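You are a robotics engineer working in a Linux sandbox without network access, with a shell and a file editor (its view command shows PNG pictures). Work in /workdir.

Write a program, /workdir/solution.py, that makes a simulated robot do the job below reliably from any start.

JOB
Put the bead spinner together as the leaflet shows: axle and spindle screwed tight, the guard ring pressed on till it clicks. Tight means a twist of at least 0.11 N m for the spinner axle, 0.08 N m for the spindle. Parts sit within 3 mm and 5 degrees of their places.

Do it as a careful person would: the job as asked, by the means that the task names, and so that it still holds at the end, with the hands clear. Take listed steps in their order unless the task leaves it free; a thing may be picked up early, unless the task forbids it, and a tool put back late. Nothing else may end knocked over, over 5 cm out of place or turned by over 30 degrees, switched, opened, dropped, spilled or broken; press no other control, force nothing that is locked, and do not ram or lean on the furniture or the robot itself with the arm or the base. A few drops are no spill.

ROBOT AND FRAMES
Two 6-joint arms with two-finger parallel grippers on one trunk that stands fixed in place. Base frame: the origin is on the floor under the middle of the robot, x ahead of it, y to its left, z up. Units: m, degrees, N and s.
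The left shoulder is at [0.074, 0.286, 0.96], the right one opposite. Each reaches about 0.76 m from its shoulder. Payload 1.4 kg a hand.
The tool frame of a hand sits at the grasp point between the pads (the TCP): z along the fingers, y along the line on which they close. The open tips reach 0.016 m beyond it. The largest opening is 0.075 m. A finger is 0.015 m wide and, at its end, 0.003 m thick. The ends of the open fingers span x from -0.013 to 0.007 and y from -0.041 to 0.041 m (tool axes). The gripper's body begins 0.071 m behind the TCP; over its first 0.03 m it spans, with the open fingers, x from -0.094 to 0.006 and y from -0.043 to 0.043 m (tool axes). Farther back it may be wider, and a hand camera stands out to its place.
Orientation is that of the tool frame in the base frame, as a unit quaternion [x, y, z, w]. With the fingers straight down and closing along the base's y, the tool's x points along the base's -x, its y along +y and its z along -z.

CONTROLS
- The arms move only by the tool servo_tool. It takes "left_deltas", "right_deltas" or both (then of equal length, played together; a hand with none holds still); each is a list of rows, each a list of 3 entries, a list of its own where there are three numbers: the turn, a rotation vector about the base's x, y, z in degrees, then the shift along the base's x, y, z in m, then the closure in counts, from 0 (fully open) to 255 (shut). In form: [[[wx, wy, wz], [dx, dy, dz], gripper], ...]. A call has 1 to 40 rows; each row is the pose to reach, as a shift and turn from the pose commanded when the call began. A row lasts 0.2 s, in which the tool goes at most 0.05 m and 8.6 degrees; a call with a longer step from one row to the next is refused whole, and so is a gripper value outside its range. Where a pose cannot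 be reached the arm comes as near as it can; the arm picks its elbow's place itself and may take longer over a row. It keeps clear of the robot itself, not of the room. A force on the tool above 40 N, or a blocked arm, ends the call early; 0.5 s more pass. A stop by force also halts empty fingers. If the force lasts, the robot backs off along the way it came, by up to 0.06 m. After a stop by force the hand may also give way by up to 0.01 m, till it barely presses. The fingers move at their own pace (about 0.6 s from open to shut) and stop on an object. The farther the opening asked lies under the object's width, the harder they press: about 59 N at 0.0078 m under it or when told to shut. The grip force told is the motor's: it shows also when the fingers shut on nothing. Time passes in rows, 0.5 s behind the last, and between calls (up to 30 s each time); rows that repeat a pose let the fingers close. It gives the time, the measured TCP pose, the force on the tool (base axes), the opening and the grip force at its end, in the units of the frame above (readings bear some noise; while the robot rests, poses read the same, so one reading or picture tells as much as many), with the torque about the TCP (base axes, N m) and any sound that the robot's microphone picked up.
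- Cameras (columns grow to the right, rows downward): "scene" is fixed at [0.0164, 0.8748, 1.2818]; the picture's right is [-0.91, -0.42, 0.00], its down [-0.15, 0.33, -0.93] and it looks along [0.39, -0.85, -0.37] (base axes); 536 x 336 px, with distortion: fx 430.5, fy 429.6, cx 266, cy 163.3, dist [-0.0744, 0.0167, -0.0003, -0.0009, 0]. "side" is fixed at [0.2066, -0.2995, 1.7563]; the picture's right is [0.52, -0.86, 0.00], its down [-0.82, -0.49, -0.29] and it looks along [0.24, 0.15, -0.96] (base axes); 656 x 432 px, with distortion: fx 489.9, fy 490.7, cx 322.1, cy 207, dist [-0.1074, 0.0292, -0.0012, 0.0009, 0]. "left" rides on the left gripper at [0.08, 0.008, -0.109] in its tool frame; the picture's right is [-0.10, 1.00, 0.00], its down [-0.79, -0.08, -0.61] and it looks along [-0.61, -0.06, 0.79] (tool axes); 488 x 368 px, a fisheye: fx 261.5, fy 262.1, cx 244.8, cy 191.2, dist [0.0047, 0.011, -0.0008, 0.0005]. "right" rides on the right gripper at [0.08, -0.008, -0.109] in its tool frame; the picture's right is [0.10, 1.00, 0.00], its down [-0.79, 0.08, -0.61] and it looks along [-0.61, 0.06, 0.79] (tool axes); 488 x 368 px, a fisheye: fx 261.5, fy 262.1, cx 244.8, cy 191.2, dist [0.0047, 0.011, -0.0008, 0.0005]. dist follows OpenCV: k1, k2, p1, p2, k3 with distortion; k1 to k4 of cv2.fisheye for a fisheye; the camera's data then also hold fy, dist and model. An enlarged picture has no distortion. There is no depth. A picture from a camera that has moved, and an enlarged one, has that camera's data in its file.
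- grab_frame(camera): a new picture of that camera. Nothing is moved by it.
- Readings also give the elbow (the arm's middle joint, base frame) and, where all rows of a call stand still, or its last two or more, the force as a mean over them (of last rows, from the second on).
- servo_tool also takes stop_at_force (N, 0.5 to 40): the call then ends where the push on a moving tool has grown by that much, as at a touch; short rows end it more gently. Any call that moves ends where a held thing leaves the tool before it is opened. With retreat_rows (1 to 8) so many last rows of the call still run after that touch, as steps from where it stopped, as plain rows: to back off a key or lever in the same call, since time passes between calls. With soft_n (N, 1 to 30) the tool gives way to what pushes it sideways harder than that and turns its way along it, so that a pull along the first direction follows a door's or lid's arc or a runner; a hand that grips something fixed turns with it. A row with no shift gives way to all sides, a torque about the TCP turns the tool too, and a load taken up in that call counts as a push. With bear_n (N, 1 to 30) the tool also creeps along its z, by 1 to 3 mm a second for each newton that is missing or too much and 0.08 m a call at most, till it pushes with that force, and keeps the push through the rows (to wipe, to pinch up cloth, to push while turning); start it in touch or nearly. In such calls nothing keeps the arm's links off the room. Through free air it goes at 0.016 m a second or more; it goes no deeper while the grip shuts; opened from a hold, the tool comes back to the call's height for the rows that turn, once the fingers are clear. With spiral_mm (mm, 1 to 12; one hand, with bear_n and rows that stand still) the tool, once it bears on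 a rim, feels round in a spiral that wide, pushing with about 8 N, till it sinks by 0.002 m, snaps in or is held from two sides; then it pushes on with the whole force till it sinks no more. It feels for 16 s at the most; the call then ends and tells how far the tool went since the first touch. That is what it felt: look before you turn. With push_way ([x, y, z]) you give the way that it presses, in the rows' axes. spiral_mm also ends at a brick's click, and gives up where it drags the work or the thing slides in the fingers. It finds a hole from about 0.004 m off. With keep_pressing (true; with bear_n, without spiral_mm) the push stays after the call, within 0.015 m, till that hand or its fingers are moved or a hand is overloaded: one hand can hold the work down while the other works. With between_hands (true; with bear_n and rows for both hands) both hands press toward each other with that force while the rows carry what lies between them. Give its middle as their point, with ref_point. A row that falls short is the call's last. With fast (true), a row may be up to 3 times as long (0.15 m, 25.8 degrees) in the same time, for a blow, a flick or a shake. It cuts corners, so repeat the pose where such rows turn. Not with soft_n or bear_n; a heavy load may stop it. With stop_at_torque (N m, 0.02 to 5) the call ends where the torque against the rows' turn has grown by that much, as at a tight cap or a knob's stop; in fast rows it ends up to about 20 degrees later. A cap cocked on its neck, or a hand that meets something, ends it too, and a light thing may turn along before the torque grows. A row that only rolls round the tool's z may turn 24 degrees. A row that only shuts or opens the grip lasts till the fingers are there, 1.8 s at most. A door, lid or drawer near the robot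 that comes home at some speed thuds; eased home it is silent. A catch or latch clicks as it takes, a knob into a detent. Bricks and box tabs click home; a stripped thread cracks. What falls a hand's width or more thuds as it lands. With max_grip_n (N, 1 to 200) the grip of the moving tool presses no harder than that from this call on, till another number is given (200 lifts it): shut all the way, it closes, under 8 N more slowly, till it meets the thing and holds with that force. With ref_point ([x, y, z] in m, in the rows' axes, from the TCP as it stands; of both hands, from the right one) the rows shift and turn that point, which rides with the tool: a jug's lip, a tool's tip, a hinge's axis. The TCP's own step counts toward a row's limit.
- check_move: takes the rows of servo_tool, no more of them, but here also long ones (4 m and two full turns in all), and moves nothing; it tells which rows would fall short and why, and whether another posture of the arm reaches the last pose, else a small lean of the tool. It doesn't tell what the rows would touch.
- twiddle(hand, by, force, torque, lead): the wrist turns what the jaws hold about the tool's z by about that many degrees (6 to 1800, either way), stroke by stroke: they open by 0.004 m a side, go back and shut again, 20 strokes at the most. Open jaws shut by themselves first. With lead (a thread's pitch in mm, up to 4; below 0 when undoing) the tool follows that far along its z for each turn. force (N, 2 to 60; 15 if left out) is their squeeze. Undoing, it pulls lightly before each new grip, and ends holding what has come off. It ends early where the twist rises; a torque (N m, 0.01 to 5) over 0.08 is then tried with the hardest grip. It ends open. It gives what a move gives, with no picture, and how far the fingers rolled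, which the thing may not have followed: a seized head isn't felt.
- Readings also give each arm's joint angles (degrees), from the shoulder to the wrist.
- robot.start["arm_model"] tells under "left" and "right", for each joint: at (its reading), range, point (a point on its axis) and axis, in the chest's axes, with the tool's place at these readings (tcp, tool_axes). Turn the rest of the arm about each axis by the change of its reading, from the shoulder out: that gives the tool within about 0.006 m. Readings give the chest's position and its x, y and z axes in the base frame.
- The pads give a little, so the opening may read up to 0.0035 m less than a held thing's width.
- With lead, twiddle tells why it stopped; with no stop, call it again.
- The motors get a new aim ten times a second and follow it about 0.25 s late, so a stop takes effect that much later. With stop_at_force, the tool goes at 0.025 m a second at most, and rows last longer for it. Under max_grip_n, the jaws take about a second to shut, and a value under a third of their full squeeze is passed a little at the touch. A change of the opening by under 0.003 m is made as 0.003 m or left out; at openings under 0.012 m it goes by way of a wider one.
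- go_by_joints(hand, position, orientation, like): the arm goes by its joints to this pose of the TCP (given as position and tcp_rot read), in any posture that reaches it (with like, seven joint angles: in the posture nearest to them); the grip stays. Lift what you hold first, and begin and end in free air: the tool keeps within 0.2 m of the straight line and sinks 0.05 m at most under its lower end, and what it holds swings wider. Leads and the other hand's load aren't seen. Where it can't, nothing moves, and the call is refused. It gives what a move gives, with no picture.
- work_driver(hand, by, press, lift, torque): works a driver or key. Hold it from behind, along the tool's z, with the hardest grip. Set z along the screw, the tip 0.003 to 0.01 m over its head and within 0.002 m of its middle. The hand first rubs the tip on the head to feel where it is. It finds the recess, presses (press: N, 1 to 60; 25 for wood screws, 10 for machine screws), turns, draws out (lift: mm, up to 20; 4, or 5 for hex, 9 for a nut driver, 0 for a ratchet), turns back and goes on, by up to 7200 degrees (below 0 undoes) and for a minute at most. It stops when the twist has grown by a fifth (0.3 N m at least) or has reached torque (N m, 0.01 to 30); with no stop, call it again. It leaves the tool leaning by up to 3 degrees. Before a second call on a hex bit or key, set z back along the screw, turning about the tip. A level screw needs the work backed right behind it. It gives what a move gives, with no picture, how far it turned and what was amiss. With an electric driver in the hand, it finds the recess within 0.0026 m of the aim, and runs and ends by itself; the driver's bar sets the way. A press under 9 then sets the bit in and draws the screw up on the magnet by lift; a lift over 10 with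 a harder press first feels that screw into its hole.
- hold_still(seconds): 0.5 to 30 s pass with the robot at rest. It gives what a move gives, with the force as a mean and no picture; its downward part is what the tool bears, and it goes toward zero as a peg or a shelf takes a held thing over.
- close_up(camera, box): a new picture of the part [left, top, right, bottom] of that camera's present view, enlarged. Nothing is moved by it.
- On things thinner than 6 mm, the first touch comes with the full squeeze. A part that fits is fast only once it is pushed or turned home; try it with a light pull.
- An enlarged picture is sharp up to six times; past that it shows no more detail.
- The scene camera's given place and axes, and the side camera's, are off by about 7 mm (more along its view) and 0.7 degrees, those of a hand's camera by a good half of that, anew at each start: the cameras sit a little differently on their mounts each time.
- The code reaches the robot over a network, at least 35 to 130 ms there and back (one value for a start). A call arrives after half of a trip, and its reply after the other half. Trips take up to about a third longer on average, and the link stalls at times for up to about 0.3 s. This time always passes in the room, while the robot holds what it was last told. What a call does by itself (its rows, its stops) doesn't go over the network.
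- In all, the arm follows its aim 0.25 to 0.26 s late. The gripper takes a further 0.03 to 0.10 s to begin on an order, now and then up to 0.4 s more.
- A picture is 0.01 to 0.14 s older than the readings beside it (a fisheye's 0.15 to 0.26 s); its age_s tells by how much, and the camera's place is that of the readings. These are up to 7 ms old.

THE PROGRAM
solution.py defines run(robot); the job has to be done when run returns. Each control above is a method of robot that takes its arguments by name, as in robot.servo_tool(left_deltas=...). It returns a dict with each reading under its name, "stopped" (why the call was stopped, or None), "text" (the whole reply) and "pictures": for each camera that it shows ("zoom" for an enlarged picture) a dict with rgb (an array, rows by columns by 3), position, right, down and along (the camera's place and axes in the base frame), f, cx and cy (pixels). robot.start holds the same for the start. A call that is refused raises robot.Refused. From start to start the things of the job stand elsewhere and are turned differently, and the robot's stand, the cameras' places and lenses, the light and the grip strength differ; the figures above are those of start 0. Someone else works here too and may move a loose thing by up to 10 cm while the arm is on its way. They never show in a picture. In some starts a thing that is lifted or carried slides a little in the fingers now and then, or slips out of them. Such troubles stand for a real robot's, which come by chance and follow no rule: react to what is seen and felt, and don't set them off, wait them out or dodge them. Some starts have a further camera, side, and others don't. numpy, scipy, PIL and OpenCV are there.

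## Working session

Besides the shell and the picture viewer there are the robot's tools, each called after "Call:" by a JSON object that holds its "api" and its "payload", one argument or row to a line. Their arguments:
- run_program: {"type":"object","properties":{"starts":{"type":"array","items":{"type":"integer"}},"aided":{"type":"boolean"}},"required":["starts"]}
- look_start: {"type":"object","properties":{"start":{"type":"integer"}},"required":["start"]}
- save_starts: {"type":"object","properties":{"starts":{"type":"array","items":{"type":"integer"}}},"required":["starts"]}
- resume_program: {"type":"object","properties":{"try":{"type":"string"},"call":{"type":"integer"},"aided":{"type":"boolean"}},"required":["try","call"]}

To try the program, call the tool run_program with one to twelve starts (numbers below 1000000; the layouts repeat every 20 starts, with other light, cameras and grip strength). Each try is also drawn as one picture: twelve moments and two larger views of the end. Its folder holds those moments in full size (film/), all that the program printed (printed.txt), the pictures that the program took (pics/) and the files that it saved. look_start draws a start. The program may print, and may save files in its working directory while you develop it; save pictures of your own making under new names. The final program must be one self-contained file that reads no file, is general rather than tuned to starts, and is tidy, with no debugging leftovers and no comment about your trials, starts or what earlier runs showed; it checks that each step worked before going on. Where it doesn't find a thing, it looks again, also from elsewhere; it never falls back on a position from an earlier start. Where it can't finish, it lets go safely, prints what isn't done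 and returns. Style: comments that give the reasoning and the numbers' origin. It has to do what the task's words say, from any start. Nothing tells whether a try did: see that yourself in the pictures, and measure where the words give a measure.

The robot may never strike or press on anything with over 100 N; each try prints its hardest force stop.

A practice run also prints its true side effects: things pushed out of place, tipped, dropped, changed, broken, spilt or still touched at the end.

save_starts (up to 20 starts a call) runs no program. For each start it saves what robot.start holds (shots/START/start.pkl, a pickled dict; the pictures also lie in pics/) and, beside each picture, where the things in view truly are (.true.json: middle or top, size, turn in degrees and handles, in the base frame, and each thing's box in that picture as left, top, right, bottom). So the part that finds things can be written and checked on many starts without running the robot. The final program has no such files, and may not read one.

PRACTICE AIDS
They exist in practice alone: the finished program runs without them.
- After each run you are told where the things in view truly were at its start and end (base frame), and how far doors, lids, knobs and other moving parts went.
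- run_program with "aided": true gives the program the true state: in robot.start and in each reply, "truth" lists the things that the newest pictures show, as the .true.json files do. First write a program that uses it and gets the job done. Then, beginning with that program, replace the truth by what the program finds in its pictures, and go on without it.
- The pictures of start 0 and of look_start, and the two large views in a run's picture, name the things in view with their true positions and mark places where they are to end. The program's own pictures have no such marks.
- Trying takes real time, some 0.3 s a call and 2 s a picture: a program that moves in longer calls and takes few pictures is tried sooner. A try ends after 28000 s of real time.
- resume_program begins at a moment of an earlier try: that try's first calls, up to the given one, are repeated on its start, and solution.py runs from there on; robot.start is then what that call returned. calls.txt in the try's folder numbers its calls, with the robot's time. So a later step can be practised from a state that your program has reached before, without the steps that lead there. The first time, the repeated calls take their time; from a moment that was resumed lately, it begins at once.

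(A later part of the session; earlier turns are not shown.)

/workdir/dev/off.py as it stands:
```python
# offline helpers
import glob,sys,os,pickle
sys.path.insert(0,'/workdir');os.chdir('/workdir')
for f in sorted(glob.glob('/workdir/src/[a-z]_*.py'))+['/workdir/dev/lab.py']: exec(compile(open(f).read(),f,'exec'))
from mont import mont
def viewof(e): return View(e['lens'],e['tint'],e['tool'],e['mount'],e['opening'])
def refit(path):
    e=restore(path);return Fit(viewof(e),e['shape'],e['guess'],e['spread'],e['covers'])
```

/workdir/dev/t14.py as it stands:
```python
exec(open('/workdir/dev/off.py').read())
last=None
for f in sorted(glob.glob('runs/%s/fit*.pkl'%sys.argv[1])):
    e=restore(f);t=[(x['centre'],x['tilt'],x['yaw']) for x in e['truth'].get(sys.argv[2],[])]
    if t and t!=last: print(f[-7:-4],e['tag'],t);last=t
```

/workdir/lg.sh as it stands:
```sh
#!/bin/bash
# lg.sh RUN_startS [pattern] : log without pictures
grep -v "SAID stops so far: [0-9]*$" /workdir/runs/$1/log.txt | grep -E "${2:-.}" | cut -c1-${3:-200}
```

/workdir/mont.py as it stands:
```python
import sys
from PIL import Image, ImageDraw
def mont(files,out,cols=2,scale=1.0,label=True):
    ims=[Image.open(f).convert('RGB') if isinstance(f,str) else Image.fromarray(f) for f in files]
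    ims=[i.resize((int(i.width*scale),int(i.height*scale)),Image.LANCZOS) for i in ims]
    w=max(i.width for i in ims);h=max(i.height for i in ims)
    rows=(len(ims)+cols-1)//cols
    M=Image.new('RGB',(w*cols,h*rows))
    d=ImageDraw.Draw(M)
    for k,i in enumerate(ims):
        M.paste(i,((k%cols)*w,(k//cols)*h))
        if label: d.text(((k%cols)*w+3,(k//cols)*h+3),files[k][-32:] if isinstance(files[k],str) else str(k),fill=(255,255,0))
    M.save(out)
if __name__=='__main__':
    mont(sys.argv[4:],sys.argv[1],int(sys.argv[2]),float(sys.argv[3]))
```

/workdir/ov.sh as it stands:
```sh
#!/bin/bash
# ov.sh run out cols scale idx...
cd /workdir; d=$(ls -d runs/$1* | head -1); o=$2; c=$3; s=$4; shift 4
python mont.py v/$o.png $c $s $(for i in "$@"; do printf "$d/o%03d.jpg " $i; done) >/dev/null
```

```bash
cd /workdir; ./lg.sh 041_start0 . 200 | awk '/STEP 1/,/STEP 2/'; ./lg.sh 041_start0 "CONFIRMED|TROUBLE|SAID" 200
```

```text
  16   28.3 STEP 1 screw the axle in
  18   57.8 INSPECTED axle [ 564.3 -365.   753. ] 101 89 T:r axle [0.556, -0.364] y120 t90 z0.74
  22   65.5   o007 r AXLE 0.62/184 s2.6 [-1.7  2.6 -1.5 -2.5 -0.5  1. ]
  24   67.1   o008 r AXLE 0.56/229 s0.9 [-0.4  0.6 -0.6 -0.7 -0.1 -0.6]
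  26   70.0 AT axle right hd 74 lean 22 room 18 miss [-0.1 -0.  -1.7]
  27   72.0 shut right 0.0067
  29   74.3   o009 r AXLE 0.68/163 s2.4 [-1.8 -1.2  2.6  1.   0.3  0.2]
  31   81.8   o010 r sight 0.93/230 s1.3 [-0.1  0.5  0.1 -0.1  0.  -0.3]
  32   81.8   o011 r AXLE 0.83/162 s0.8 [-0.4 -0.   0.  -0.6 -0.1  0.3]
  36   85.1   o012 r FOOT 1.00/127 s1.0 [ 0.8 -0.3  0.7 -0.   0.  -0.2]
  37   85.1   o013 r AXLE 0.82/163 s1.3 [-0.5  0.6  0.3 -0.3 -0.   0. ]
  42   89.6   o014 r FOOT 0.89/141 s0.9 [-0.5 -0.6  0.5 -0.  -0.1 -0.1]
  47   95.2 press 1.5 short [-1.9  0.4 -0.6]
  53  104.3   o015 r AXLE 0.66/155 s4.4 [ 3.1 -0.5  1.9  1.4 -4.  -0. ]
  55  105.9   o016 r AXLE 0.57/212 s3.4 [-0.1  1.   0.3  1.3 -3.2  0. ]
  56  107.9 AT axle right hd 9 lean 45 room 69 miss [-0.6  0.5  0.4]
  57  109.7 shut right 0.0067
  59  112.1   o017 r AXLE 0.81/161 s0.8 [ 2.4  0.4  0.3  0.2 -2.8 -0.1]
  61  114.2   o018 r sight 0.96/225 s1.1 [-0.3 -0.   0.  -0.1 -0.1 -0.2]
  62  114.2   o019 r AXLE 0.79/160 s0.2 [ 0.1  0.2 -0.1  0.1  0.1 -0. ]
  64  115.6   o020 r FOOT 0.97/118 s1.3 [ 0.9  1.4  0.1 -0.  -0.1 -0.1]
  65  115.6   o021 r AXLE 0.79/160 s0.1 [ 0.  -0.1 -0.  -0.1 -0.1  0. ]
  69  119.0   o022 r FOOT 0.97/115 s0.9 [ 0.5 -0.5  0.2  0.1 -0.1 -0.2]
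  74  124.6 press 1.5 short [0.4 2.  3.8]
  76  126.3   o023 r AXLE 0.77/161 s1.1 [-0.8 -0.4  0.4 -0.1 -0.2  0. ]
  78  127.5   o024 r FOOT 0.95/112 s1.3 [ 0.8 -0.8  0.6  0.  -0.1 -0.1]
  80  130.2 press 1.5 short [2.1 0.5 4.1]
  82  131.9   o025 r AXLE 0.71/164 s1.5 [-0.6 -0.3  0.1  0.  -0.9  0. ]
  84  133.1   o026 r FOOT 0.95/113 s0.8 [-0.1 -0.3  0.5 -0.1 -0.2 -0.1]
  88  137.7 press 1.5 short [-1.  -0.1 -0.7]
  91  141.4   o027 r sight 0.98/154 s0.9 [ 0.   0.2  0.1 -0.2  0.  -0.2]
  92  141.4   o028 r AXLE 0.62/193 s3.7 [ 0.6  0.9 -0.4  2.4 -1.7 -0. ]
  92  141.4 CONFIRMED axle T:r axle [0.55, -0.058] y-149 t0 z0.756 T:r foot [0.55, -0.081] y-90 t0 z0.74
  96  148.0   o029 r AXLE 0.66/157 s1.4 [-1.6 -2.2  2.   1.2  0.2  0. ]
  99  150.6   o030 r AXLE 0.60/215 s1.7 [-0.5  1.1 -0.7  1.5  0.3 -0. ]
 100  152.6 AT axle right hd 89 lean 40 room 30 miss [-0.   0.1 -1.5]
 120  307.5   o031 r sight 0.91/133 s3.5 [-2.1 -2.8  0.1  0.3 -0.5  0.5]
 121  307.5   o032 r AXLE 0.61/202 s3.2 [-0.8 -4.1  3.7  1.6 -0.1 -0. ]
 121  307.5 TROUBLE the axle does not sit as it should [('screw_in_axle', 1741), ('run_down', 1695), ('leave', 1671), ('new', 2017), ('confirm', 1626)]
 126  314.3   o033 r AXLE 0.58/154 s2.4 [-6.1 -2.   0.1  2.1  0.8  0. ]
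 128  315.8   o034 r AXLE 0.50/214 s3.0 [-0.3 -2.9 -0.4  2.8  0.6 -0. ]
 129  317.8 AT axle right hd 89 lean 40 room 32 miss [ 0.1  0.  -0.2]
 149  473.7   o035 r sight 1.00/130 s1.1 [-3.3 -1.8  0.   0.1 -0.1 -0.6]
 150  473.7   o036 r AXLE 0.50/204 s2.8 [-1.8 -1.   0.1  1.9  0.8  0. ]
 150  473.7 CONFIRMED axle T:r axle [0.539, -0.066] y-164 t0 z0.752 T:r foot [0.533, -0.088] y-105 t0 z0.74
 154  481.3   o037 r AXLE 0.48/172 s0.9 [-0.2  1.7  1.3  0.5  0.5 -0. ]
 157  483.8   o038 r AXLE 0.53/211 s2.5 [ 0.2  0.6  0.5  2.3 -1.   0. ]
 160  487.8 AT axle right hd 49 lean 20 room 34 miss [-0.6 -0.5  1. ]
 164  491.9 twist 4 0.03 T:r axle [0.539, -0.066] y-164 t0 z0.752 T:r foot [0.533, -0.088] y-105 t0 z0.74
 165  493.3 shut right 0.0244
 166  494.9 twist 1 0.34 T:r axle [0.538, -0.066] y-166 t0 z0.752 T:r foot [0.531, -0.088] y-108 t0 z0.74
 169  498.0 twist 4 0.3 T:r axle [0.538, -0.066] y-166 t0 z0.752 T:r foot [0.531, -0.088] y-108 t0 z0.74
 173  503.3   o039 r sight 1.00/159 s0.7 [-0.6  0.3 -0.   0.  -0.  -1.6]
 174  503.3   o040 r AXLE 0.51/211 s1.0 [-0.5  0.3  1.5  0.5  0.2  0. ]
 174  503.3 CONFIRMED axle T:r axle [0.538, -0.066] y-166 t0 z0.752 T:r foot [0.531, -0.088] y-108 t0 z0.74
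 174  503.3 DUMP 2
 174  503.3 STEP 2 slide the first bearing on
  92  141.4 CONFIRMED axle T:r axle [0.55, -0.058] y-149 t0 z0.756 T:r foot [0.55, -0.081] y-90 t0 z0.74
 121  307.5 TROUBLE the axle does not sit as it should [('screw_in_axle', 1741), ('run_down', 1695), ('leave', 1671), ('new', 2017), ('confirm', 1626)]
 150  473.7 CONFIRMED axle T:r axle [0.539, -0.066] y-164 t0 z0.752 T:r foot [0.533, -0.088] y-105 t0 z0.74
 174  503.3 CONFIRMED axle T:r axle [0.538, -0.066] y-166 t0 z0.752 T:r foot [0.531, -0.088] y-108 t0 z0.74
 203  537.8 CONFIRMED first bearing T:earing [0.481, -0.247] y85 t0 z0.765 T:earing [0.538, -0.066] y58 t0 z0.774 T:r foot [0.531, -0.088] y-108 t0 z0.74
 234  575.5 CONFIRMED sleeve T:sleeve [0.538, -0.066] y157 t0 z0.781 T:r foot [0.531, -0.088] y-108 t0 z0.74
 262  606.7 CONFIRMED second bearing T:earing [0.538, -0.066] y117 t0 z0.797 T:earing [0.538, -0.066] y58 t0 z0.774 T:r foot [0.531, -0.088] y-108 t0 z0.74
 293  651.6 CONFIRMED bowl T:r bowl [0.538, -0.065] y87 t0 z0.774 T:r foot [0.531, -0.088] y-108 t0 z0.74
 323  692.7 CONFIRMED guard ring T:d ring [0.537, -0.066] y85 t0 z0.803 T:r foot [0.531, -0.088] y-108 t0 z0.74
 341  714.6 SAID heard: snap
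 344  717.3 CONFIRMED guard ring T:d ring [0.538, -0.066] y84 t0 z0.802 T:r foot [0.531, -0.088] y-108 t0 z0.74
 377  760.7 CONFIRMED spindle T:pindle [0.537, -0.066] y162 t0 z0.828 T:r foot [0.531, -0.088] y-108 t0 z0.74
 418 1024.5 CONFIRMED spindle T:pindle [0.537, -0.066] y165 t0 z0.822 T:r foot [0.531, -0.088] y-108 t0 z0.74
 459 1077.3 CONFIRMED spindle T:pindle [0.539, -0.067] y156 t0 z0.822 T:r foot [0.532, -0.089] y-108 t0 z0.74
 518 1166.6 TROUBLE the needle does not sit as it should [('stand_needle', 1891), ('mount', 1665), ('leave', 1671), ('new', 2017), ('confirm', 1626)]
 548 1207.7 CONFIRMED needle T:needle [0.518, -0.148] y-80 t0 z0.745 T:r foot [0.531, -0.089] y-108 t0 z0.74
```

View /workdir/runs/041_start0/film.png

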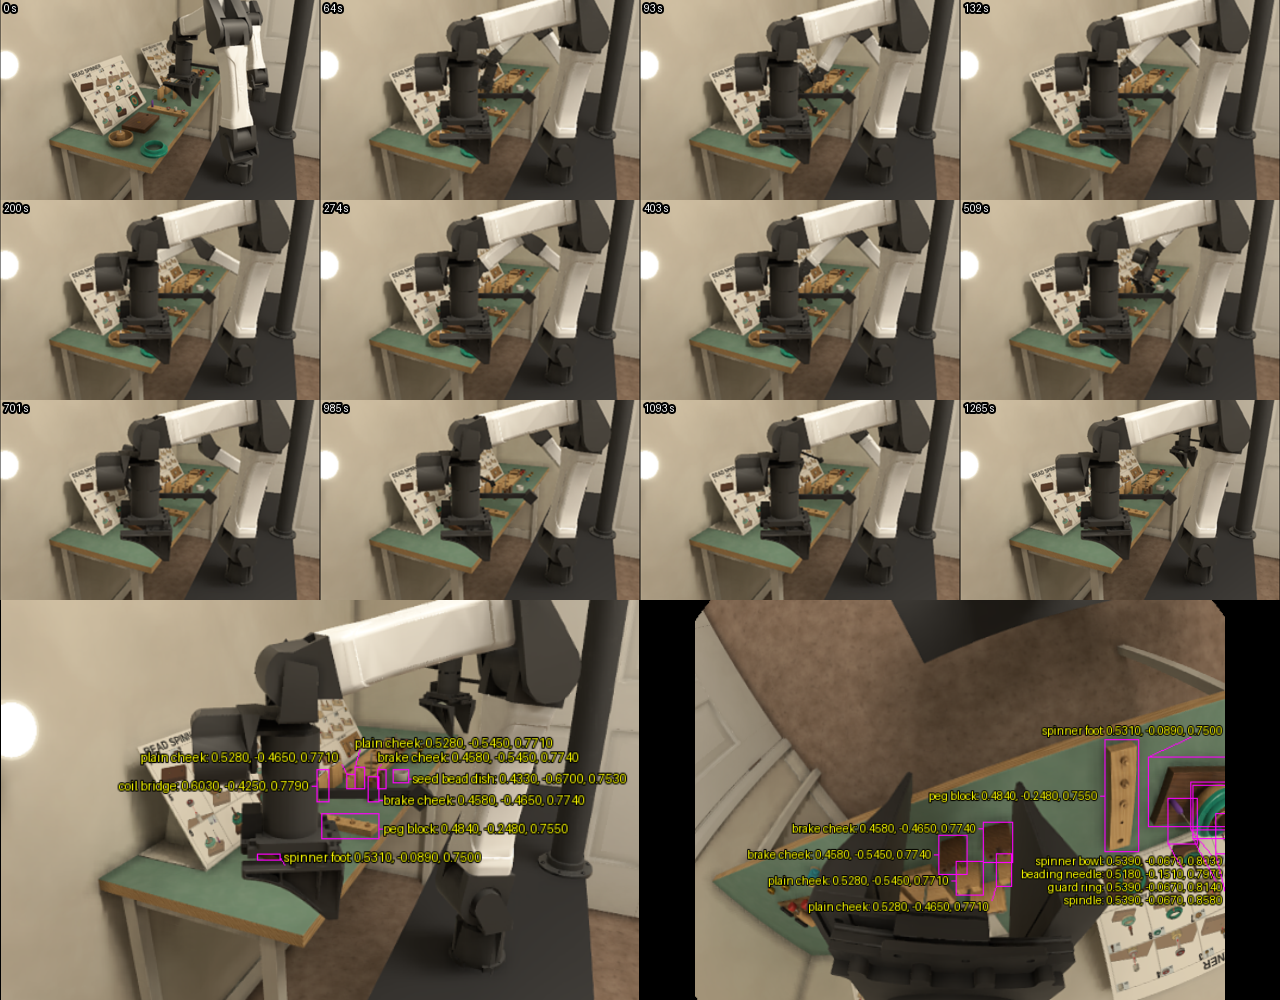

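```bash
cd /workdir && ./ov.sh 041_start0 a 3 1 15 16 21 22 28 32; ./lg.sh 041_start0 . 200 | awk '/STEP 9/,0'
```

```text
 462 1086.3 STEP 9 stand the needle in the foot
 464 1089.5   o114 r NEEDLE 0.98/58 s2.6 [ 5.1 -4.1 -4.1  0.  -2.1 -0. ]
 464 1089.5 HOOK -163.6 world -163.6 T:needle [0.567, -0.257] y105 t0 z0.744 T:r foot [0.532, -0.089] y-108 t0 z0.74
 464 1089.5 MOVE right lean 30 (1, False, 4)
 468 1095.9   o115 r NEEDLE 0.92/79 s1.2 [-0.7  0.9 -2.  -0.  -0.9 -0. ]
 470 1097.8   o116 r NEEDLE 0.92/114 s1.4 [ 0.1  1.6  0.8  0.1 -1.   0. ]
 471 1099.8 AT needle right hd 9 lean 30 room 64 miss [-0.2  0.6  0.2]
 472 1104.0 shut right 0.0107
 477 1112.8   o117 r NEEDLE 1.00/58 s2.3 [ 0.8  3.5 -3.8  0.1 -2.1  0. ]
 477 1112.8 HOOK -132.9 world -132.9 T:needle [0.569, -0.26] y136 t0 z0.744 T:r foot [0.532, -0.089] y-108 t0 z0.74
 477 1112.8 MOVE right lean 57 (33, True, np.float64(19.294906562525814))
 482 1121.3   o118 r NEEDLE 0.93/82 s1.2 [-3.5 -2.8  0.4 -0.6 -0.8 -0. ]
 484 1123.3   o119 r NEEDLE 0.91/119 s0.9 [-0.2 -1.   0.8 -0.4 -0.3  0. ]
 487 1127.2 AT needle right hd -29 lean 57 room 51 miss [-0.  -0.2  1.1]
 488 1130.1 shut right 0.0111
 491 1139.4   o120 r sight 0.98/186 s1.3 [-0.3  0.   0.1  0.1 -0.2 -0.4]
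 492 1139.4   o121 r NEEDLE 0.77/115 s1.0 [-0.7 -0.7  1.4 -0.8  0.5 -0. ]
 497 1143.8   o122 r FOOT 0.67/217 s1.7 [-0.8  1.3  0.1  0.4  0.  -0.4]
 498 1143.8   o123 r NEEDLE 0.74/112 s0.6 [-0.  -0.7 -0.  -0.6 -0.1  0. ]
 503 1148.4   o124 r FOOT 0.71/228 s1.4 [-0.6  1.2 -0.5 -0.1  0.   0. ]
 505 1151.6 press 1.5 short [0.1 0.5 7.8]
 507 1153.8   o125 r NEEDLE 0.76/109 s1.9 [-0.5  1.9  0.5  2.   0.2  0.1]
 510 1155.9   o126 r FOOT 0.70/227 s1.6 [-0.9  1.2 -0.2  0.   0.1  0.2]
 513 1160.1 press 1.5 short [-0.9 -2.4 -5.9]
 514 1162.0 press 1.5 short [ 0.  -0.8  2.8]
 517 1166.6   o127 r sight 0.99/100 s0.9 [-0.   0.2  0.  -0.1 -0.2 -0.2]
 518 1166.6   o128 r NEEDLE 0.96/100 s1.9 [-1.  -1.3  3.5  0.7  0.  -0. ]
 518 1166.6 TROUBLE the needle does not sit as it should [('stand_needle', 1891), ('mount', 1665), ('leave', 1671), ('new', 2017), ('confirm', 1626)]
 521 1172.8   o129 r NEEDLE 1.00/63 s1.3 [ 2.5  1.7 -0.5  0.8 -2.  -0. ]
 521 1172.8 HOOK -18.3 world -18.3 T:needle [0.519, -0.151] y-109 t0 z0.745 T:r foot [0.532, -0.089] y-108 t0 z0.74
 521 1172.8 MOVE right lean 55 (8, True, np.float64(18.83175147782823))
 525 1180.8   o130 r NEEDLE 0.98/82 s1.2 [-2.5 -1.3  2.2  0.8  0.2 -0. ]
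 527 1182.8   o131 r NEEDLE 0.92/112 s0.9 [ 0.  -0.7 -0.7  0.6  0.  -0. ]
 528 1184.8 AT needle right hd 79 lean 54 room 35 miss [ 0.7 -0.5  0. ]
 529 1188.0 shut right 0.0111
 532 1191.8   o132 r sight 1.00/186 s1.1 [-0.   0.4  0.  -0.  -0.2 -0.4]
 533 1191.8   o133 r NEEDLE 0.80/121 s2.0 [ 0.1  4.2  1.4  7.2 -0.9 -0. ]
 537 1195.4   o134 r FOOT 0.93/212 s0.7 [-0.3 -0.   0.1  0.2 -0.2 -0.2]
 538 1195.4   o135 r NEEDLE 0.79/118 s0.4 [-0.  -0.4  0.1 -0.   0.   0. ]
 541 1198.1   o136 r FOOT 0.87/216 s1.3 [-0.7  0.5 -1.  -0.   0.1  0. ]
 543 1201.2 press 1.5 short [ 0.1 -0.7 -1.3]
 544 1203.2 press 1.5 short [ 0.3 -0.7  5.3]
 547 1207.7   o137 r sight 1.00/100 s0.3 [-0.  -0.1  0.  -0.   0.  -0. ]
 548 1207.7   o138 r NEEDLE 0.93/96 s1.6 [-1.  -1.6  1.8  0.8 -0.  -0. ]
 548 1207.7 CONFIRMED needle T:needle [0.518, -0.148] y-80 t0 z0.745 T:r foot [0.531, -0.089] y-108 t0 z0.74
 550 1211.4   o139 r sight 0.89/27 s0.6 [ 0.3  0.1 -0.3 -0.1 -0.  -0.1]
 551 1211.4   o140 r NEEDLE 1.00/64 s1.6 [ 1.1  0.4  2.5  0.9 -1.6  0. ]
 551 1211.4 HOOK 118.2 world 9.7 T:needle [0.518, -0.148] y-80 t0 z0.745 T:r foot [0.531, -0.089] y-108 t0 z0.74
 551 1211.4 MOVE right lean 55 (20, True, np.float64(17.18287368243824))
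 555 1219.1   o141 r NEEDLE 0.96/81 s1.3 [-2.9 -1.8  2.   0.8  0.5 -0. ]
 557 1221.0   o142 r NEEDLE 0.88/108 s1.2 [-0.6  2.7 -0.9 -0.1  0.2  0. ]
 558 1222.9 AT needle right hd 91 lean 54 room 32 miss [0.8 0.7 0.1]
 559 1227.0 shut right 0.0111
 564 1236.4   o143 r sight 0.92/26 s1.3 [ 0.7  0.1 -0.7 -0.2 -0.1 -0.3]
 565 1236.4   o144 r NEEDLE 1.00/66 s2.0 [ 0.5  0.1  3.6  0.9 -1.4 -0. ]
 565 1236.4 HOOK 92.4 world -16.0 T:needle [0.518, -0.151] y-107 t0 z0.745 T:r foot [0.531, -0.089] y-108 t0 z0.74
 565 1236.4 MOVE right lean 55 (19, True, np.float64(18.756732347937216))
 569 1243.3   o145 r NEEDLE 0.96/81 s1.4 [-1.5 -2.3  2.9  0.9  0.2  0. ]
 571 1245.2   o146 r NEEDLE 0.93/109 s0.7 [-0.3  0.2 -0.7  0.3  0.1 -0. ]
 572 1247.2 AT needle right hd 81 lean 54 room 35 miss [-0.2  0.1 -0.8]
 573 1251.4 shut right 0.0111
 578 1260.3   o147 r sight 0.97/30 s1.1 [ 0.8  0.1 -0.8  0.1  0.1 -0.2]
 579 1260.3   o148 r NEEDLE 1.00/64 s1.7 [ 1.5  0.2  2.5  0.7 -1.8 -0. ]
 579 1260.3 HOOK 90.7 world -17.7 T:needle [0.518, -0.151] y-109 t0 z0.745 T:r foot [0.531, -0.089] y-108 t0 z0.74
 579 1260.3 DUMP end
```

View /workdir/v/a.png

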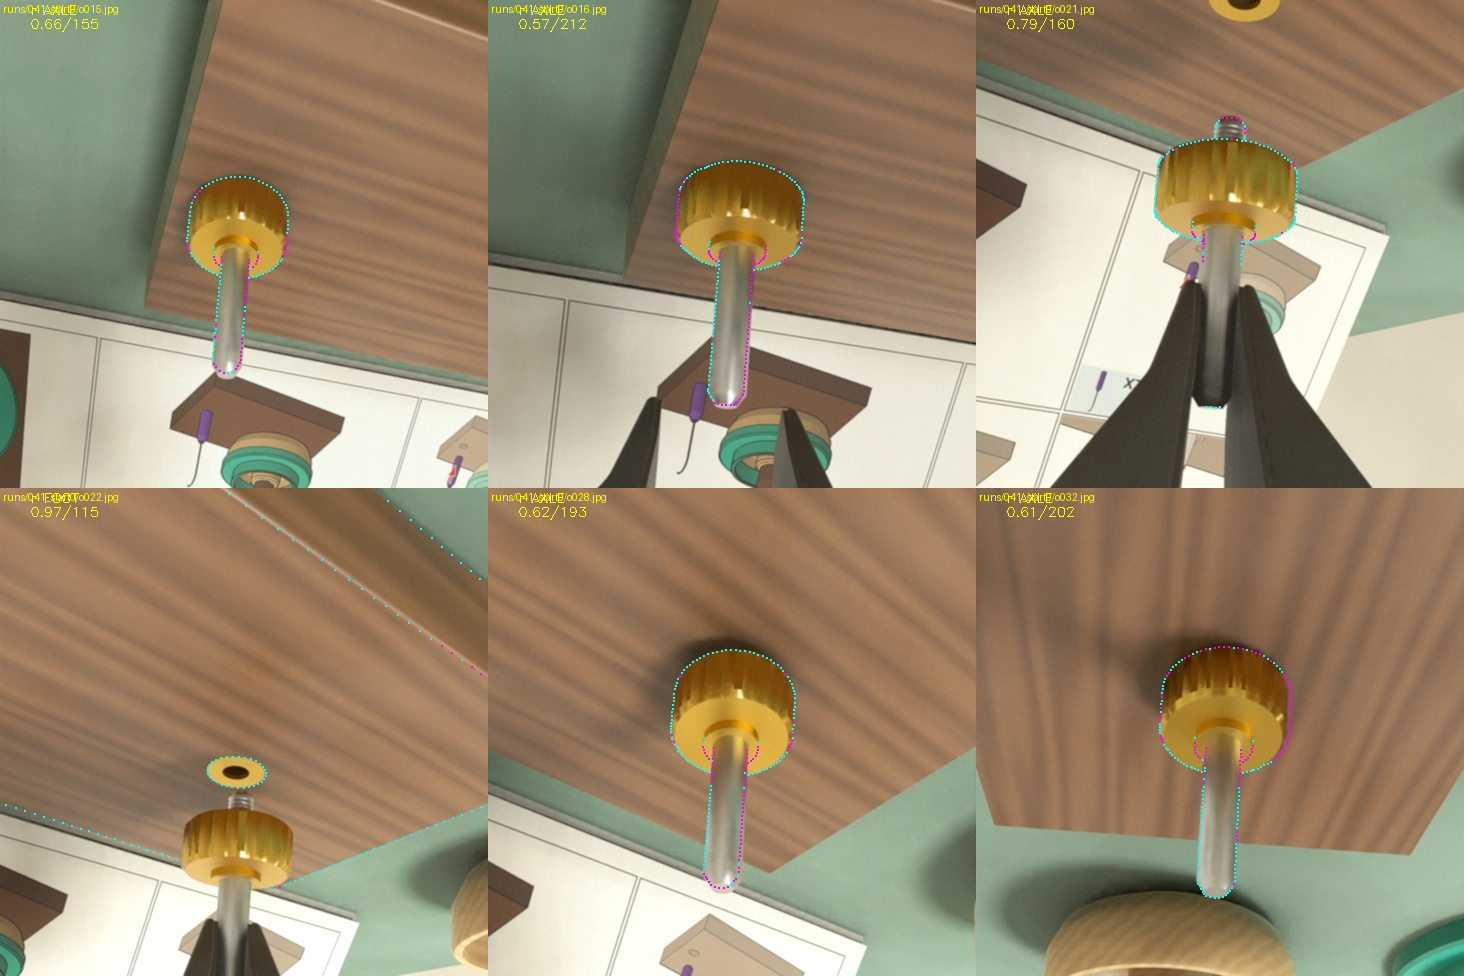

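```bash
cd /workdir && for s in 17 12 6 7; do echo == $s; ./lg.sh 041_start$s . 170 | awk '/STEP 1/,/STEP 2/' | grep -v -E "sight|twist 1|DUMP|STEP" | cut -c1-5,12- ; done
```

```text
== 17
  18  INSPECTED axle [ 483.9 -283.6  753. ] 50 89 T:r axle [0.488, -0.278] y70 t90 z0.74
  23    o007 r AXLE 0.47/204 s1.1 [-1.8  2.8 -1.9 -0.5  0.4  0.6]
  26    o008 r AXLE 0.59/217 s0.3 [-0.   0.5 -0.2  0.1 -0.1 -0.7]
  28  AT axle right hd 50 lean 4 room 32 miss [-0.9 -0.7  0.2]
  29  shut right 0.0066
  31    o009 r AXLE 0.88/148 s1.4 [-0.4 -1.2  3.7 -2.2  1.8  0.3]
  34    o011 r AXLE 0.87/150 s1.0 [-0.5  0.  -0.2  0.2 -0.6 -0.1]
  39    o012 r FOOT 0.98/127 s1.9 [ 1.2  0.2  1.5  0.1 -0.2 -0.1]
  40    o013 r AXLE 0.86/151 s0.2 [-0.  -0.  -0.   0.1 -0.1 -0. ]
  42    o014 r FOOT 0.89/139 s1.1 [-1.   0.3  0.   0.1  0.2 -0. ]
  46  press 1.5 short [-0.9  0.1 -0.6]
  52    o015 r AXLE 0.61/160 s2.6 [ 1.8 -1.1  4.1  0.6 -2.   0. ]
  54    o016 r AXLE 0.66/211 s2.8 [ 2.6  0.4 -1.8  0.9 -2.  -0. ]
  55  AT axle right hd 0 lean 55 room 64 miss [0.9 0.2 1.2]
  56  shut right 0.0066
  58    o017 r AXLE 0.61/161 s1.9 [ 2.4  0.5  0.2 -0.1  1.4  0. ]
  59    o018 r AXLE 0.72/100 s0.8 [ 1.2  0.1  0.6 -0.2  3.7  0. ]
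  60    o019 r AXLE 0.63/163 s0.6 [ 1.8  0.1 -0.   0.1 -1.4  0. ]
  63    o021 r AXLE 0.56/160 s1.0 [-0.3 -0.1  0.2  0.5 -0.5  0.1]
  67    o022 r FOOT 0.89/109 s1.5 [-0.3  0.2  1.  -0.2 -0.3 -0.4]
  68    o023 r AXLE 0.51/161 s0.3 [ 0.2  0.3 -0.   0.2 -0.2  0. ]
  72    o024 r FOOT 0.77/124 s2.6 [1.  2.  0.1 0.4 0.5 0.3]
  77  press 1.5 short [1.3 0.2 2.7]
  79    o025 r AXLE 0.51/162 s2.6 [ 2.1 -0.4 -0.2 -0.1 -0.2 -0.5]
  84    o026 r FOOT 0.78/124 s0.5 [ 0.3  0.1  0.3  0.  -0.1 -0. ]
  87  press 1.5 short [ 0.1 -0.6  1.4]
  91    o028 r AXLE 0.60/186 s2.9 [ 0.  -0.1  0.   1.5 -1.8 -0. ]
  91  CONFIRMED axle T:r axle [0.554, 0.001] y-135 t0 z0.756 T:r foot [0.554, -0.022] y-91 t0 z0.74
  98    o029 r AXLE 0.64/160 s2.1 [-0.5  0.8  0.7  2.   0.6  0. ]
 102    o030 r AXLE 0.63/214 s2.2 [-1.3  0.3 -0.5  2.1  0.5 -0. ]
 103  AT axle right hd 89 lean 40 room 22 miss [ 0.7 -0.1  0.1]
 123    o032 r AXLE 0.53/183 s1.5 [-0.4 -1.2  1.8  0.8  0.4  0. ]
 123  CONFIRMED axle T:r axle [0.554, 0.001] y-128 t0 z0.752 T:r foot [0.553, -0.022] y-91 t0 z0.74
 129    o033 r AXLE 0.50/167 s1.0 [-1.2  2.2  1.1  0.6  0.5 -0. ]
 132    o034 r AXLE 0.57/211 s2.5 [-1.3  0.7  0.5  2.3 -0.8 -0. ]
 136  AT axle right hd 59 lean 30 room 34 miss [0.8 0.1 3.7]
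 140  twist 4 0.02 T:r axle [0.554, 0.001] y-128 t0 z0.752 T:r foot [0.553, -0.022] y-91 t0 z0.74
 141  shut right 0.0244
 145  twist 4 0.14 T:r axle [0.554, 0.001] y-132 t0 z0.752 T:r foot [0.554, -0.022] y-92 t0 z0.74
 149  twist 4 0.24 T:r axle [0.554, 0.0] y-136 t0 z0.752 T:r foot [0.554, -0.022] y-92 t0 z0.74
 154    o036 r AXLE 0.46/208 s1.5 [-0.7 -0.5  2.   0.9 -0.2  0. ]
 154  CONFIRMED axle T:r axle [0.554, 0.001] y-136 t0 z0.752 T:r foot [0.554, -0.022] y-92 t0 z0.74
== 12
  18  INSPECTED axle [ 470.  -212.9  753. ] 54 89 T:r axle [0.48, -0.21] y72 t90 z0.74
  22    o007 r AXLE 0.51/200 s1.5 [ 0.9  3.  -0.5 -1.2  0.8  0.7]
  25    o008 r AXLE 0.54/218 s0.9 [ 0.5  0.6 -0.9  0.3 -0.2  0. ]
  26  AT axle right hd 54 lean 4 room 32 miss [-0.4 -0.7  0.7]
  27  shut right 0.0065
  29    o009 r AXLE 0.82/154 s1.2 [-0.9 -1.9  2.2 -1.9  1.3  0.3]
  32    o011 r AXLE 0.83/155 s0.2 [-0.1  0.1  0.   0.2 -0.1 -0.1]
  37    o012 r FOOT 0.97/118 s2.0 [ 0.7 -1.6  0.8  0.1  0.5 -0.3]
  38    o013 r AXLE 0.85/155 s0.3 [-0.1  0.1 -0.  -0.1 -0.1  0. ]
  41    o014 r FOOT 0.83/122 s0.9 [-0.7  0.1  0.1 -0.1 -0.  -0.3]
  46  press 1.5 short [-2.4 -1.6 -0.8]
  53    o015 l AXLE 0.63/155 s3.6 [ 6.2 -3.5  3.1 -1.3 -3.  -0. ]
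  55    o016 l AXLE 0.71/211 s2.8 [ 0.7 -0.4 -1.1 -1.1 -2.5 -0. ]
  57  AT axle left hd -29 lean 45 room 59 miss [-0.1  0.   0.4]
  58  shut left 0.0065
  60    o017 l AXLE 0.84/158 s2.1 [ 3.1 -0.5  2.  -0.9 -1.7 -0.2]
  63    o019 l AXLE 0.76/158 s0.2 [ 0.1 -0.  -0.  -0.1 -0.2  0. ]
  66    o020 l FOOT 0.86/153 s1.6 [ 0.5 -1.3  1.   0.1  0.3 -0.1]
  67    o021 l AXLE 0.77/158 s0.1 [-0.1 -0.  -0.  -0.   0.2 -0. ]
  72    o022 l FOOT 0.76/144 s1.7 [ 0.7 -1.3  0.3 -0.2  0.  -0.4]
  75  press 1.5 short [-1.   0.2  3.9]
  77    o023 l AXLE 0.78/158 s1.7 [ 0.4  0.3 -1.6  0.1 -0.3  0. ]
  82    o024 l FOOT 0.75/136 s2.1 [ 1.5  1.3  0.4 -0.  -0.4  0. ]
  85  press 1.5 short [ 1.9 -0.8  5. ]
  87    o025 l AXLE 0.78/158 s2.3 [ 0.3  0.5 -2.2  0.1  0.1  0. ]
  89    o026 l FOOT 0.76/139 s0.7 [0.4 0.4 0.  0.  0.2 0. ]
  91  press 1.5 short [ 0.3 -0.2  1.3]
  95    o028 l AXLE 0.62/187 s3.1 [ 1.3  0.1  0.3 -1.7 -1.8  0. ]
  95  CONFIRMED axle T:r axle [0.572, 0.053] y156 t0 z0.756 T:r foot [0.57, 0.03] y-94 t0 z0.74
  99    o029 l AXLE 0.61/158 s1.3 [ 1.8 -0.4  2.6  0.1 -0.9 -0. ]
 101    o030 l AXLE 0.60/211 s3.2 [ 0.3  1.9 -2.8  1.1 -1.7 -0. ]
 103  AT axle left hd 29 lean 40 room 37 miss [ 0.  -0.1 -0.9]
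 124    o032 l AXLE 0.57/194 s2.8 [-0.7  0.5  1.8  1.4 -1.6 -0. ]
 124  CONFIRMED axle T:r axle [0.566, 0.06] y152 t0 z0.752 T:r foot [0.562, 0.037] y-99 t0 z0.74
 129    o033 l AXLE 0.61/166 s3.7 [ 1.2  1.2  0.2 -1.4 -3.4  0. ]
 132    o034 l AXLE 0.62/212 s3.0 [ 0.2 -0.   0.8 -0.7 -2.9 -0. ]
 134  AT axle left hd -9 lean 30 room 48 miss [-0.1 -0.8  1.4]
 138  twist 4 0.01 T:r axle [0.566, 0.06] y152 t0 z0.752 T:r foot [0.562, 0.037] y-99 t0 z0.74
 139  shut left 0.0244
 143  twist 4 0.26 T:r axle [0.565, 0.059] y151 t0 z0.752 T:r foot [0.561, 0.037] y-101 t0 z0.74
 148    o036 l AXLE 0.55/211 s2.3 [ 0.6 -0.   0.8 -1.2 -1.4  0. ]
 148  CONFIRMED axle T:r axle [0.565, 0.06] y150 t0 z0.752 T:r foot [0.561, 0.037] y-101 t0 z0.74
== 6
  18  INSPECTED axle [ 289.8 -221.4  750.4] -75 104 T:r axle [0.283, -0.22] y40 t105 z0.726
  22    o007 r AXLE 0.66/193 s1.6 [ 0.4 -0.1  2.8  1.3  0.3 -0.2]
  24    o008 r AXLE 0.71/205 s2.3 [ 0.6 -1.2 -1.7  1.8  0.4  0.2]
  25  AT axle right hd -75 lean 5 room 33 miss [0.8 0.3 1.3]
  26  shut right 0.0249
  30  press 1 short [0.5 0.2 0.5]
  33  INSPECTED axle [ 289.3 -201.4  750.4] -14 104 T:r axle [0.283, -0.199] y97 t105 z0.726
  37    o009 r AXLE 0.59/194 s0.8 [ 1.1  0.5 -2.2  0.   0.  -0.9]
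  39    o010 r AXLE 0.57/215 s1.9 [ 0.3 -0.4  2.3  0.   0.1  0.9]
  40  AT axle right hd -14 lean 19 room 42 miss [ 0.4  0.  -0.3]
  41  shut right 0.0066
  43    o011 r AXLE 0.81/152 s0.9 [-0.7 -0.2  2.1  0.6  2.4  0.3]
  46    o013 r AXLE 0.81/153 s0.4 [-0.2  0.  -0.   0.1 -0.3 -0.1]
  49    o014 r FOOT 0.96/105 s0.8 [0.6 0.5 0.4 0.1 0.2 0.1]
  50    o015 r AXLE 0.86/152 s0.8 [-0.4 -0.3  0.1 -0.2 -0.4  0.1]
  52    o016 r FOOT 0.96/128 s1.7 [-0.5 -1.   1.2  0.  -0.  -0.2]
  54  press 1.5 short [-0.5 -0.2 -0.4]
  60    o017 r AXLE 0.59/165 s1.2 [ 2.   0.6  1.   0.7  0.8 -0. ]
  62    o018 r AXLE 0.53/210 s1.6 [-0.3  0.6  0.8  1.4  0.3  0. ]
  63  AT axle right hd 59 lean 25 room 57 miss [-0.7 -0.  -0.9]
  64  shut right 0.0064
  66    o019 r AXLE 0.77/138 s1.9 [ 0.4  1.8 -1.3  4.2 -0.5  0.2]
  69    o021 r AXLE 0.76/140 s0.2 [ 0.  -0.1  0.  -0.1 -0.2 -0. ]
  71    o022 r FOOT 0.97/107 s1.7 [ 0.3  1.   0.2 -0.1  0.6  0.4]
  72    o023 r AXLE 0.76/140 s0.2 [ 0.1 -0.1 -0.1  0.   0.   0. ]
  74    o024 r FOOT 1.00/87 s0.8 [ 0.2 -0.1  0.7 -0.1  0.1 -0.1]
  77  press 1.5 short [-0.1 -0.  -0.5]
  81    o026 r AXLE 0.51/210 s1.4 [ 0.2  0.7 -0.8  0.2  1.  -0. ]
  81  CONFIRMED axle T:r axle [0.403, -0.082] y22 t0 z0.756 T:r foot [0.404, -0.105] y-87 t0 z0.74
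  85    o027 r AXLE 0.59/172 s1.8 [-2.8  2.4 -3.8 -1.   0.3 -0. ]
  87    o028 r AXLE 0.58/211 s1.8 [-0.   0.3  1.8 -0.9  0.4  0. ]
  88  AT axle right hd 99 lean 10 room 42 miss [-0.6 -0.6 -0.6]
 109    o030 r AXLE 0.54/212 s1.6 [-0.7  0.2 -0.1 -1.2 -0.5 -0. ]
 109  CONFIRMED axle T:r axle [0.4, -0.079] y32 t0 z0.752 T:r foot [0.4, -0.102] y-88 t0 z0.74
 113    o031 r AXLE 0.48/173 s0.7 [-0.3  0.4 -0.3 -0.4  0.5  0. ]
 115    o032 r AXLE 0.57/209 s1.1 [-0.4  0.3  1.  -0.7  0.3 -0. ]
 116  AT axle right hd 69 lean 10 room 50 miss [-0.7 -0.2 -0.8]
 120  twist 4 0.02 T:r axle [0.4, -0.079] y32 t0 z0.752 T:r foot [0.4, -0.102] y-88 t0 z0.74
 121  shut right 0.0244
 126  twist 4 0.21 T:r axle [0.399, -0.079] y24 t0 z0.752 T:r foot [0.4, -0.102] y-89 t0 z0.74
 132  twist 4 0.41 T:r axle [0.399, -0.079] y18 t0 z0.752 T:r foot [0.4, -0.102] y-89 t0 z0.74
 137    o035 r AXLE 0.44/210 s1.4 [ 0.5  1.3 -0.8 -0.1  0.9  0. ]
 137  CONFIRMED axle T:r axle [0.399, -0.079] y18 t0 z0.752 T:r foot [0.4, -0.102] y-89 t0 z0.74
== 7
  18  INSPECTED axle [ 371.5 -148.6  753. ] 119 89 T:r axle [0.373, -0.147] y137 t90 z0.74
  22    o007 r AXLE 0.68/208 s1.1 [-2.4  5.4 -1.3 -0.5 -0.3  0.6]
  24    o008 r AXLE 0.66/235 s0.6 [-0.8  0.4 -0.6  0.2  0.1 -0.1]
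  25  AT axle right hd 119 lean 10 room 37 miss [ 0.5 -0.5 -0.3]
  26  shut right 0.0067
  28    o009 r AXLE 0.66/165 s1.3 [ 0.1 -1.8  0.7  0.2  0.2 -0.3]
  31    o011 r AXLE 0.64/168 s1.9 [-1.2 -1.9  0.2 -1.5  0.7  0.2]
  35    o012 r FOOT 0.93/95 s2.3 [ 1.4  0.5  1.6  0.4 -0.4 -0.2]
  36    o013 r AXLE 0.78/168 s0.6 [-0.4 -0.3  0.   0.3  0.1 -0.1]
  40    o014 r FOOT 0.94/109 s0.7 [ 0.3 -0.6 -0.3 -0.1 -0.1  0. ]
  45  press 1.5 short [ 0.1 -1.3  0.2]
  52    o015 l AXLE 0.58/158 s1.5 [ 3.1  0.2  2.2 -1.1 -0.6  0. ]
  54    o016 l AXLE 0.58/213 s4.2 [ 1.6  1.  -0.6 -1.8 -3.7 -0. ]
  55  AT axle left hd -9 lean 35 room 65 miss [-0.8  0.4 -0.9]
  56  shut left 0.0064
  58    o017 l AXLE 0.74/161 s1.4 [ 3.4 -1.  -0.1 -1.8 -4.7 -0.1]
  61    o019 l AXLE 0.76/158 s1.3 [-0.9  0.7  0.8  0.9  0.2  0. ]
  63    o020 l FOOT 0.87/109 s2.2 [ 2.1 -0.4  0.6 -0.1 -0.5  0.4]
  64    o021 l AXLE 0.77/160 s0.5 [-0.4  0.4  0.3  0.5  0.3  0. ]
  69    o022 l FOOT 0.84/109 s1.9 [ 1.6  0.7  0.5 -0.1 -0.2  0.3]
  74  press 1.5 short [ 2.3 -0.6  3.4]
  76    o023 l AXLE 0.78/160 s0.6 [ 0.3 -0.5  0.2 -0.1 -0.2  0.1]
  78    o024 l FOOT 0.86/106 s1.1 [-0.8 -0.7 -0.1  0.1 -0.  -0.1]
  83  press 1.5 short [ 0.9 -0.3  3.6]
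  85    o025 l AXLE 0.79/160 s0.6 [ 0.2 -0.2  0.1  0.2  0.1  0. ]
  88    o026 l FOOT 0.86/107 s0.5 [ 0.2  0.4 -0.2 -0.1 -0.   0. ]
  93  press 1.5 short [-1.4  1.6 -0.5]
  97    o028 l AXLE 0.52/202 s0.7 [ 0.3  0.4  0.1  0.4 -0.4  0. ]
  97  CONFIRMED axle T:r axle [0.514, 0.071] y-151 t0 z0.756 T:r foot [0.512, 0.094] y95 t0 z0.74
 101    o029 l AXLE 0.62/170 s0.8 [-1.8  2.3 -0.9  0.1  0.5  0. ]
 104    o030 l AXLE 0.57/210 s1.6 [-0.3  0.2  1.5  1.  -0.   0. ]
 106  AT axle left hd 39 lean 20 room 31 miss [ 0.7 -0.5  0.9]
 127    o032 l AXLE 0.55/212 s1.1 [-0.2  0.8  0.5 -0.8  0.  -0. ]
 127  CONFIRMED axle T:r axle [0.509, 0.073] y-138 t0 z0.752 T:r foot [0.508, 0.096] y94 t0 z0.74
 131    o033 l AXLE 0.49/178 s0.9 [-0.7  3.3 -0.6  0.5  0.4  0. ]
 134    o034 l AXLE 0.54/212 s2.2 [-2.3  0.4  2.2 -0.3  0.9 -0. ]
 136  AT axle left hd 0 lean 10 room 29 miss [ 0.5 -0.1 -0.1]
 140  twist 4 0.03 T:r axle [0.509, 0.073] y-138 t0 z0.752 T:r foot [0.508, 0.096] y94 t0 z0.74
 141  shut left 0.0243
 146  twist 4 0.18 T:r axle [0.509, 0.074] y-142 t0 z0.752 T:r foot [0.508, 0.097] y93 t0 z0.74
 152  twist 4 0.24 T:r axle [0.509, 0.074] y-150 t0 z0.752 T:r foot [0.508, 0.097] y93 t0 z0.74
 157    o037 l AXLE 0.41/167 s2.0 [ 2.2 -0.8 -2.4  0.6  0.8  0. ]
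 157  CONFIRMED axle T:r axle [0.509, 0.074] y-150 t0 z0.752 T:r foot [0.508, 0.097] y93 t0 z0.74
```

```bash
cd /workdir && ./lg.sh 041_start12 . 170 | awk '/STEP 2/,0' | grep -v -E "twist 1|DUMP" | cut -c1-5,12- | head -48; python dev/t14.py 041_start12 "peg block";python dev/t14.py 041_start12 "spinner foot" | tail -5
```

```text
 148  STEP 2 slide the first bearing on
 152    o037 l BEARING 0.73/330 s1.0 [ 4.7 -4.3  1.1 -0.2  0.1 -0. ]
 154    o038 l BEARING 0.72/462 s0.8 [ 0.4  0.3  0.9 -0.3  0.1  0. ]
 155  AT first bearing left hd -69 lean 30 room 48 miss [-0.6  0.7 -1. ]
 156  shut left 0.0208
 158    o039 l BEARING 0.88/419 s1.7 [ 0.9  0.7  0.9 -0.3 -0.   0. ]
 160    o040 l sight 0.94/196 s0.7 [ 0.5  0.4  0.   0.   0.2 -0. ]
 161    o041 l BEARING 0.76/424 s0.1 [-0.1 -0.   0.   0.  -0.  -0. ]
 166    o042 l Stack 0.53/209 s1.3 [-0.2  0.2  0.2 -0.6  0.2 -0. ]
 167    o043 l BEARING 0.78/424 s0.1 [ 0.  -0.   0.1 -0.  -0.  -0. ]
 172    o044 l Stack 0.54/189 s1.1 [-0.2 -0.   0.2 -0.3 -0.4  0. ]
 177  press 1.5 short [-0.2 -1.2  2.9]
 179    o045 l BEARING 0.85/427 s1.6 [ 0.1  0.2 -1.5  0.   0.   0. ]
 184    o046 l Stack 0.54/210 s0.6 [-0.2 -0.2 -0.  -0.  -0.2  0. ]
 189  press 1.5 short [-1.5 -0.5 -2.2]
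 190  press 1.5 short [-0.6 -1.1 -2.2]
 193    o047 l sight 0.96/208 s0.9 [-0.3 -0.3  0.   0.1 -0.  -0. ]
 194    o048 l BEARING 0.65/323 s0.4 [ 0.4  0.2  0.6  0.2  0.1 -0. ]
 194  CONFIRMED first bearing T:earing [0.513, -0.124] y89 t0 z0.765 T:earing [0.565, 0.06] y150 t0 z0.774 T:r foot [0.56, 0.037] y-101 t0 z0.74
 194  STEP 3 slide the sleeve on
 198    o049 l SLEEVE 0.99/145 s1.8 [ 5.5 -2.8  2.6 -1.  -0.7  0. ]
 200    o050 l SLEEVE 0.98/186 s1.4 [ 1.5  1.4  0.  -1.  -0.7 -0. ]
 201  AT sleeve left hd -39 lean 30 room 35 miss [ 0.1  1.1 -0.1]
 202  shut left 0.0135
 204    o051 l SLEEVE 0.94/109 s3.0 [ 1.5  0.9  3.6 -0.6 -0.6 -0.1]
 205    o052 l SLEEVE 0.93/89 s1.1 [ 1.  -0.4  5.2 -0.7 -0.5 -0. ]
 206    o053 l SLEEVE 0.94/111 s0.1 [-0.   0.   0.1 -0.  -0.1 -0. ]
 208    o054 l sight 0.58/226 s1.8 [ 0.1  1.3 -0.  -0.1 -0.3  0.1]
 209    o055 l SLEEVE 0.91/109 s1.3 [-0.8  0.7 -0.2  0.6  0.7 -0.1]
 214    o056 l Stack 0.04/348 s1.5 [-1.5 -1.3 -0.3  0.1 -0.1 -0. ]
 215    o057 l SLEEVE 0.90/111 s0.5 [-0.   0.3  0.3  0.1  0.2 -0. ]
 217    o058 l Stack 0.05/351 s1.4 [-0.5 -1.5  0.7  0.2 -0.   0. ]
 217  TROUBLE the place for the sleeve is not to be seen [('<lambda>', 1916), ('slide_on', 1760), ('mount', 1662), ('put_in', 1595)]
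 219    o059 l SLEEVE 0.93/109 s1.9 [ 0.3  0.9 -1.3  0.1 -0.  -0. ]
 222    o060 l SLEEVE 0.68/110 s0.1 [ 0.1 -0.  -0.1  0.1 -0.   0. ]
 223    o061 l SLEEVE 0.69/88 s0.1 [ 0.  -0.  -0.   0.1 -0.  -0. ]
 224    o062 l SLEEVE 0.71/109 s0.0 [ 0.1 -0.  -0.   0.   0.   0. ]
 228    o063 l Stack 0.09/330 s2.8 [ 5.4  3.7  0.9 -0.1  0.2  0. ]
 229    o064 l SLEEVE 0.75/109 s0.2 [-0.  -0.1  0.  -0.1  0.   0. ]
 232    o065 l Stack 0.08/339 s2.8 [ 4.7  4.9  0.6 -0.1  0.1 -0. ]
 232  TROUBLE the place for the sleeve is not to be seen [('<lambda>', 1916), ('slide_on', 1760), ('mount', 1662), ('put_in', 1595)]
 233  TROUBLE no place to lay it down [('recover', 1910), ('put_aside', 1553), ('cheapest', 1211)]
 234    o066 l SLEEVE 0.68/111 s1.7 [ 0.1  0.4 -1.6  0.2 -0.1 -0. ]
 237    o067 l SLEEVE 0.62/110 s0.7 [ 0.3  0.2 -0.   0.2 -0.6 -0. ]
 241    o068 l Stack 0.04/331 s0.8 [ 1.2  1.6  0.1  0.1 -0.  -0. ]
 242    o069 l SLEEVE 0.62/110 s0.1 [ 0.   0.1 -0.  -0.  -0.  -0. ]
 245    o070 l Stack 0.06/345 s0.5 [ 0.3  0.7  0.3 -0.   0.1 -0. ]
 245  TROUBLE the place for the sleeve is not to be seen [('<lambda>', 1916), ('slide_on', 1760), ('mount', 1662), ('put_in', 1595)]
000 l sight [([0.52, -0.125, 0.755], 0, -90.0)]
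039 l BEARING [([0.519, -0.124, 0.755], 0, -91.0)]
051 l SLEEVE [([0.512, -0.118, 0.775], 3, -92.0)]
054 l sight [([0.583, 0.032, 0.819], 3, -107.0)]
056 l Stack [([0.556, -0.023, 0.781], 125, 51.0)]
031 l sight [([0.562, 0.037, 0.75], 0, -99.0)]
035 l sight [([0.561, 0.037, 0.75], 0, -101.0)]
047 l sight [([0.56, 0.037, 0.75], 0, -101.0)]
054 l sight [([0.562, 0.041, 0.75], 0, -101.0)]
056 l Stack [([0.57, 0.058, 0.75], 0, -102.0)]
```

```bash
cd /workdir && ./ov.sh 041_start12 a 3 1 39 49 50 51 54 56; grep -A12 -E "^--- (201|202|203) " runs/041_start12/replies.txt | grep -E "^---|left_(pos|tcp|wrist_f|gripper|grip)" | cut -c1-200
```

```text
--- 201 servo_tool {'left_deltas': (6, array([-0.1,  0. ,  0.1]), array([  1.9,   1.5, -20.6]), 146)}
left_position: [0.468, -0.1297, 0.7905]
left_tcp_rot: [0.314, 0.91, -0.092, 0.255]
left_wrist_force: [-1.8, 1.4, 0.0]
left_gripper_width: 0.0317
left_grip_force: 0.1
--- 202 servo_tool {'left_deltas': (3, array([0., 0., 0.]), array([0., 0., 0.]), 255), 'max_grip_n': 30}
left_position: [0.4677, -0.1286, 0.7862]
left_tcp_rot: [0.314, 0.911, -0.091, 0.252]
left_wrist_force: [-1.5, 1.0, 0.7]
left_gripper_width: 0.0135
left_grip_force: 26.4
--- 203 servo_tool {'left_deltas': (8, array([-0.1,  0. , -0.1]), array([ 0.1, -0.1, 38.3]), 255)}
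left_position: [0.4612, -0.1241, 0.809]
left_tcp_rot: [0.317, 0.914, -0.085, 0.237]
left_wrist_force: [-5.9, 5.7, -1.5]
left_gripper_width: 0.0135
left_grip_force: 26.2
```

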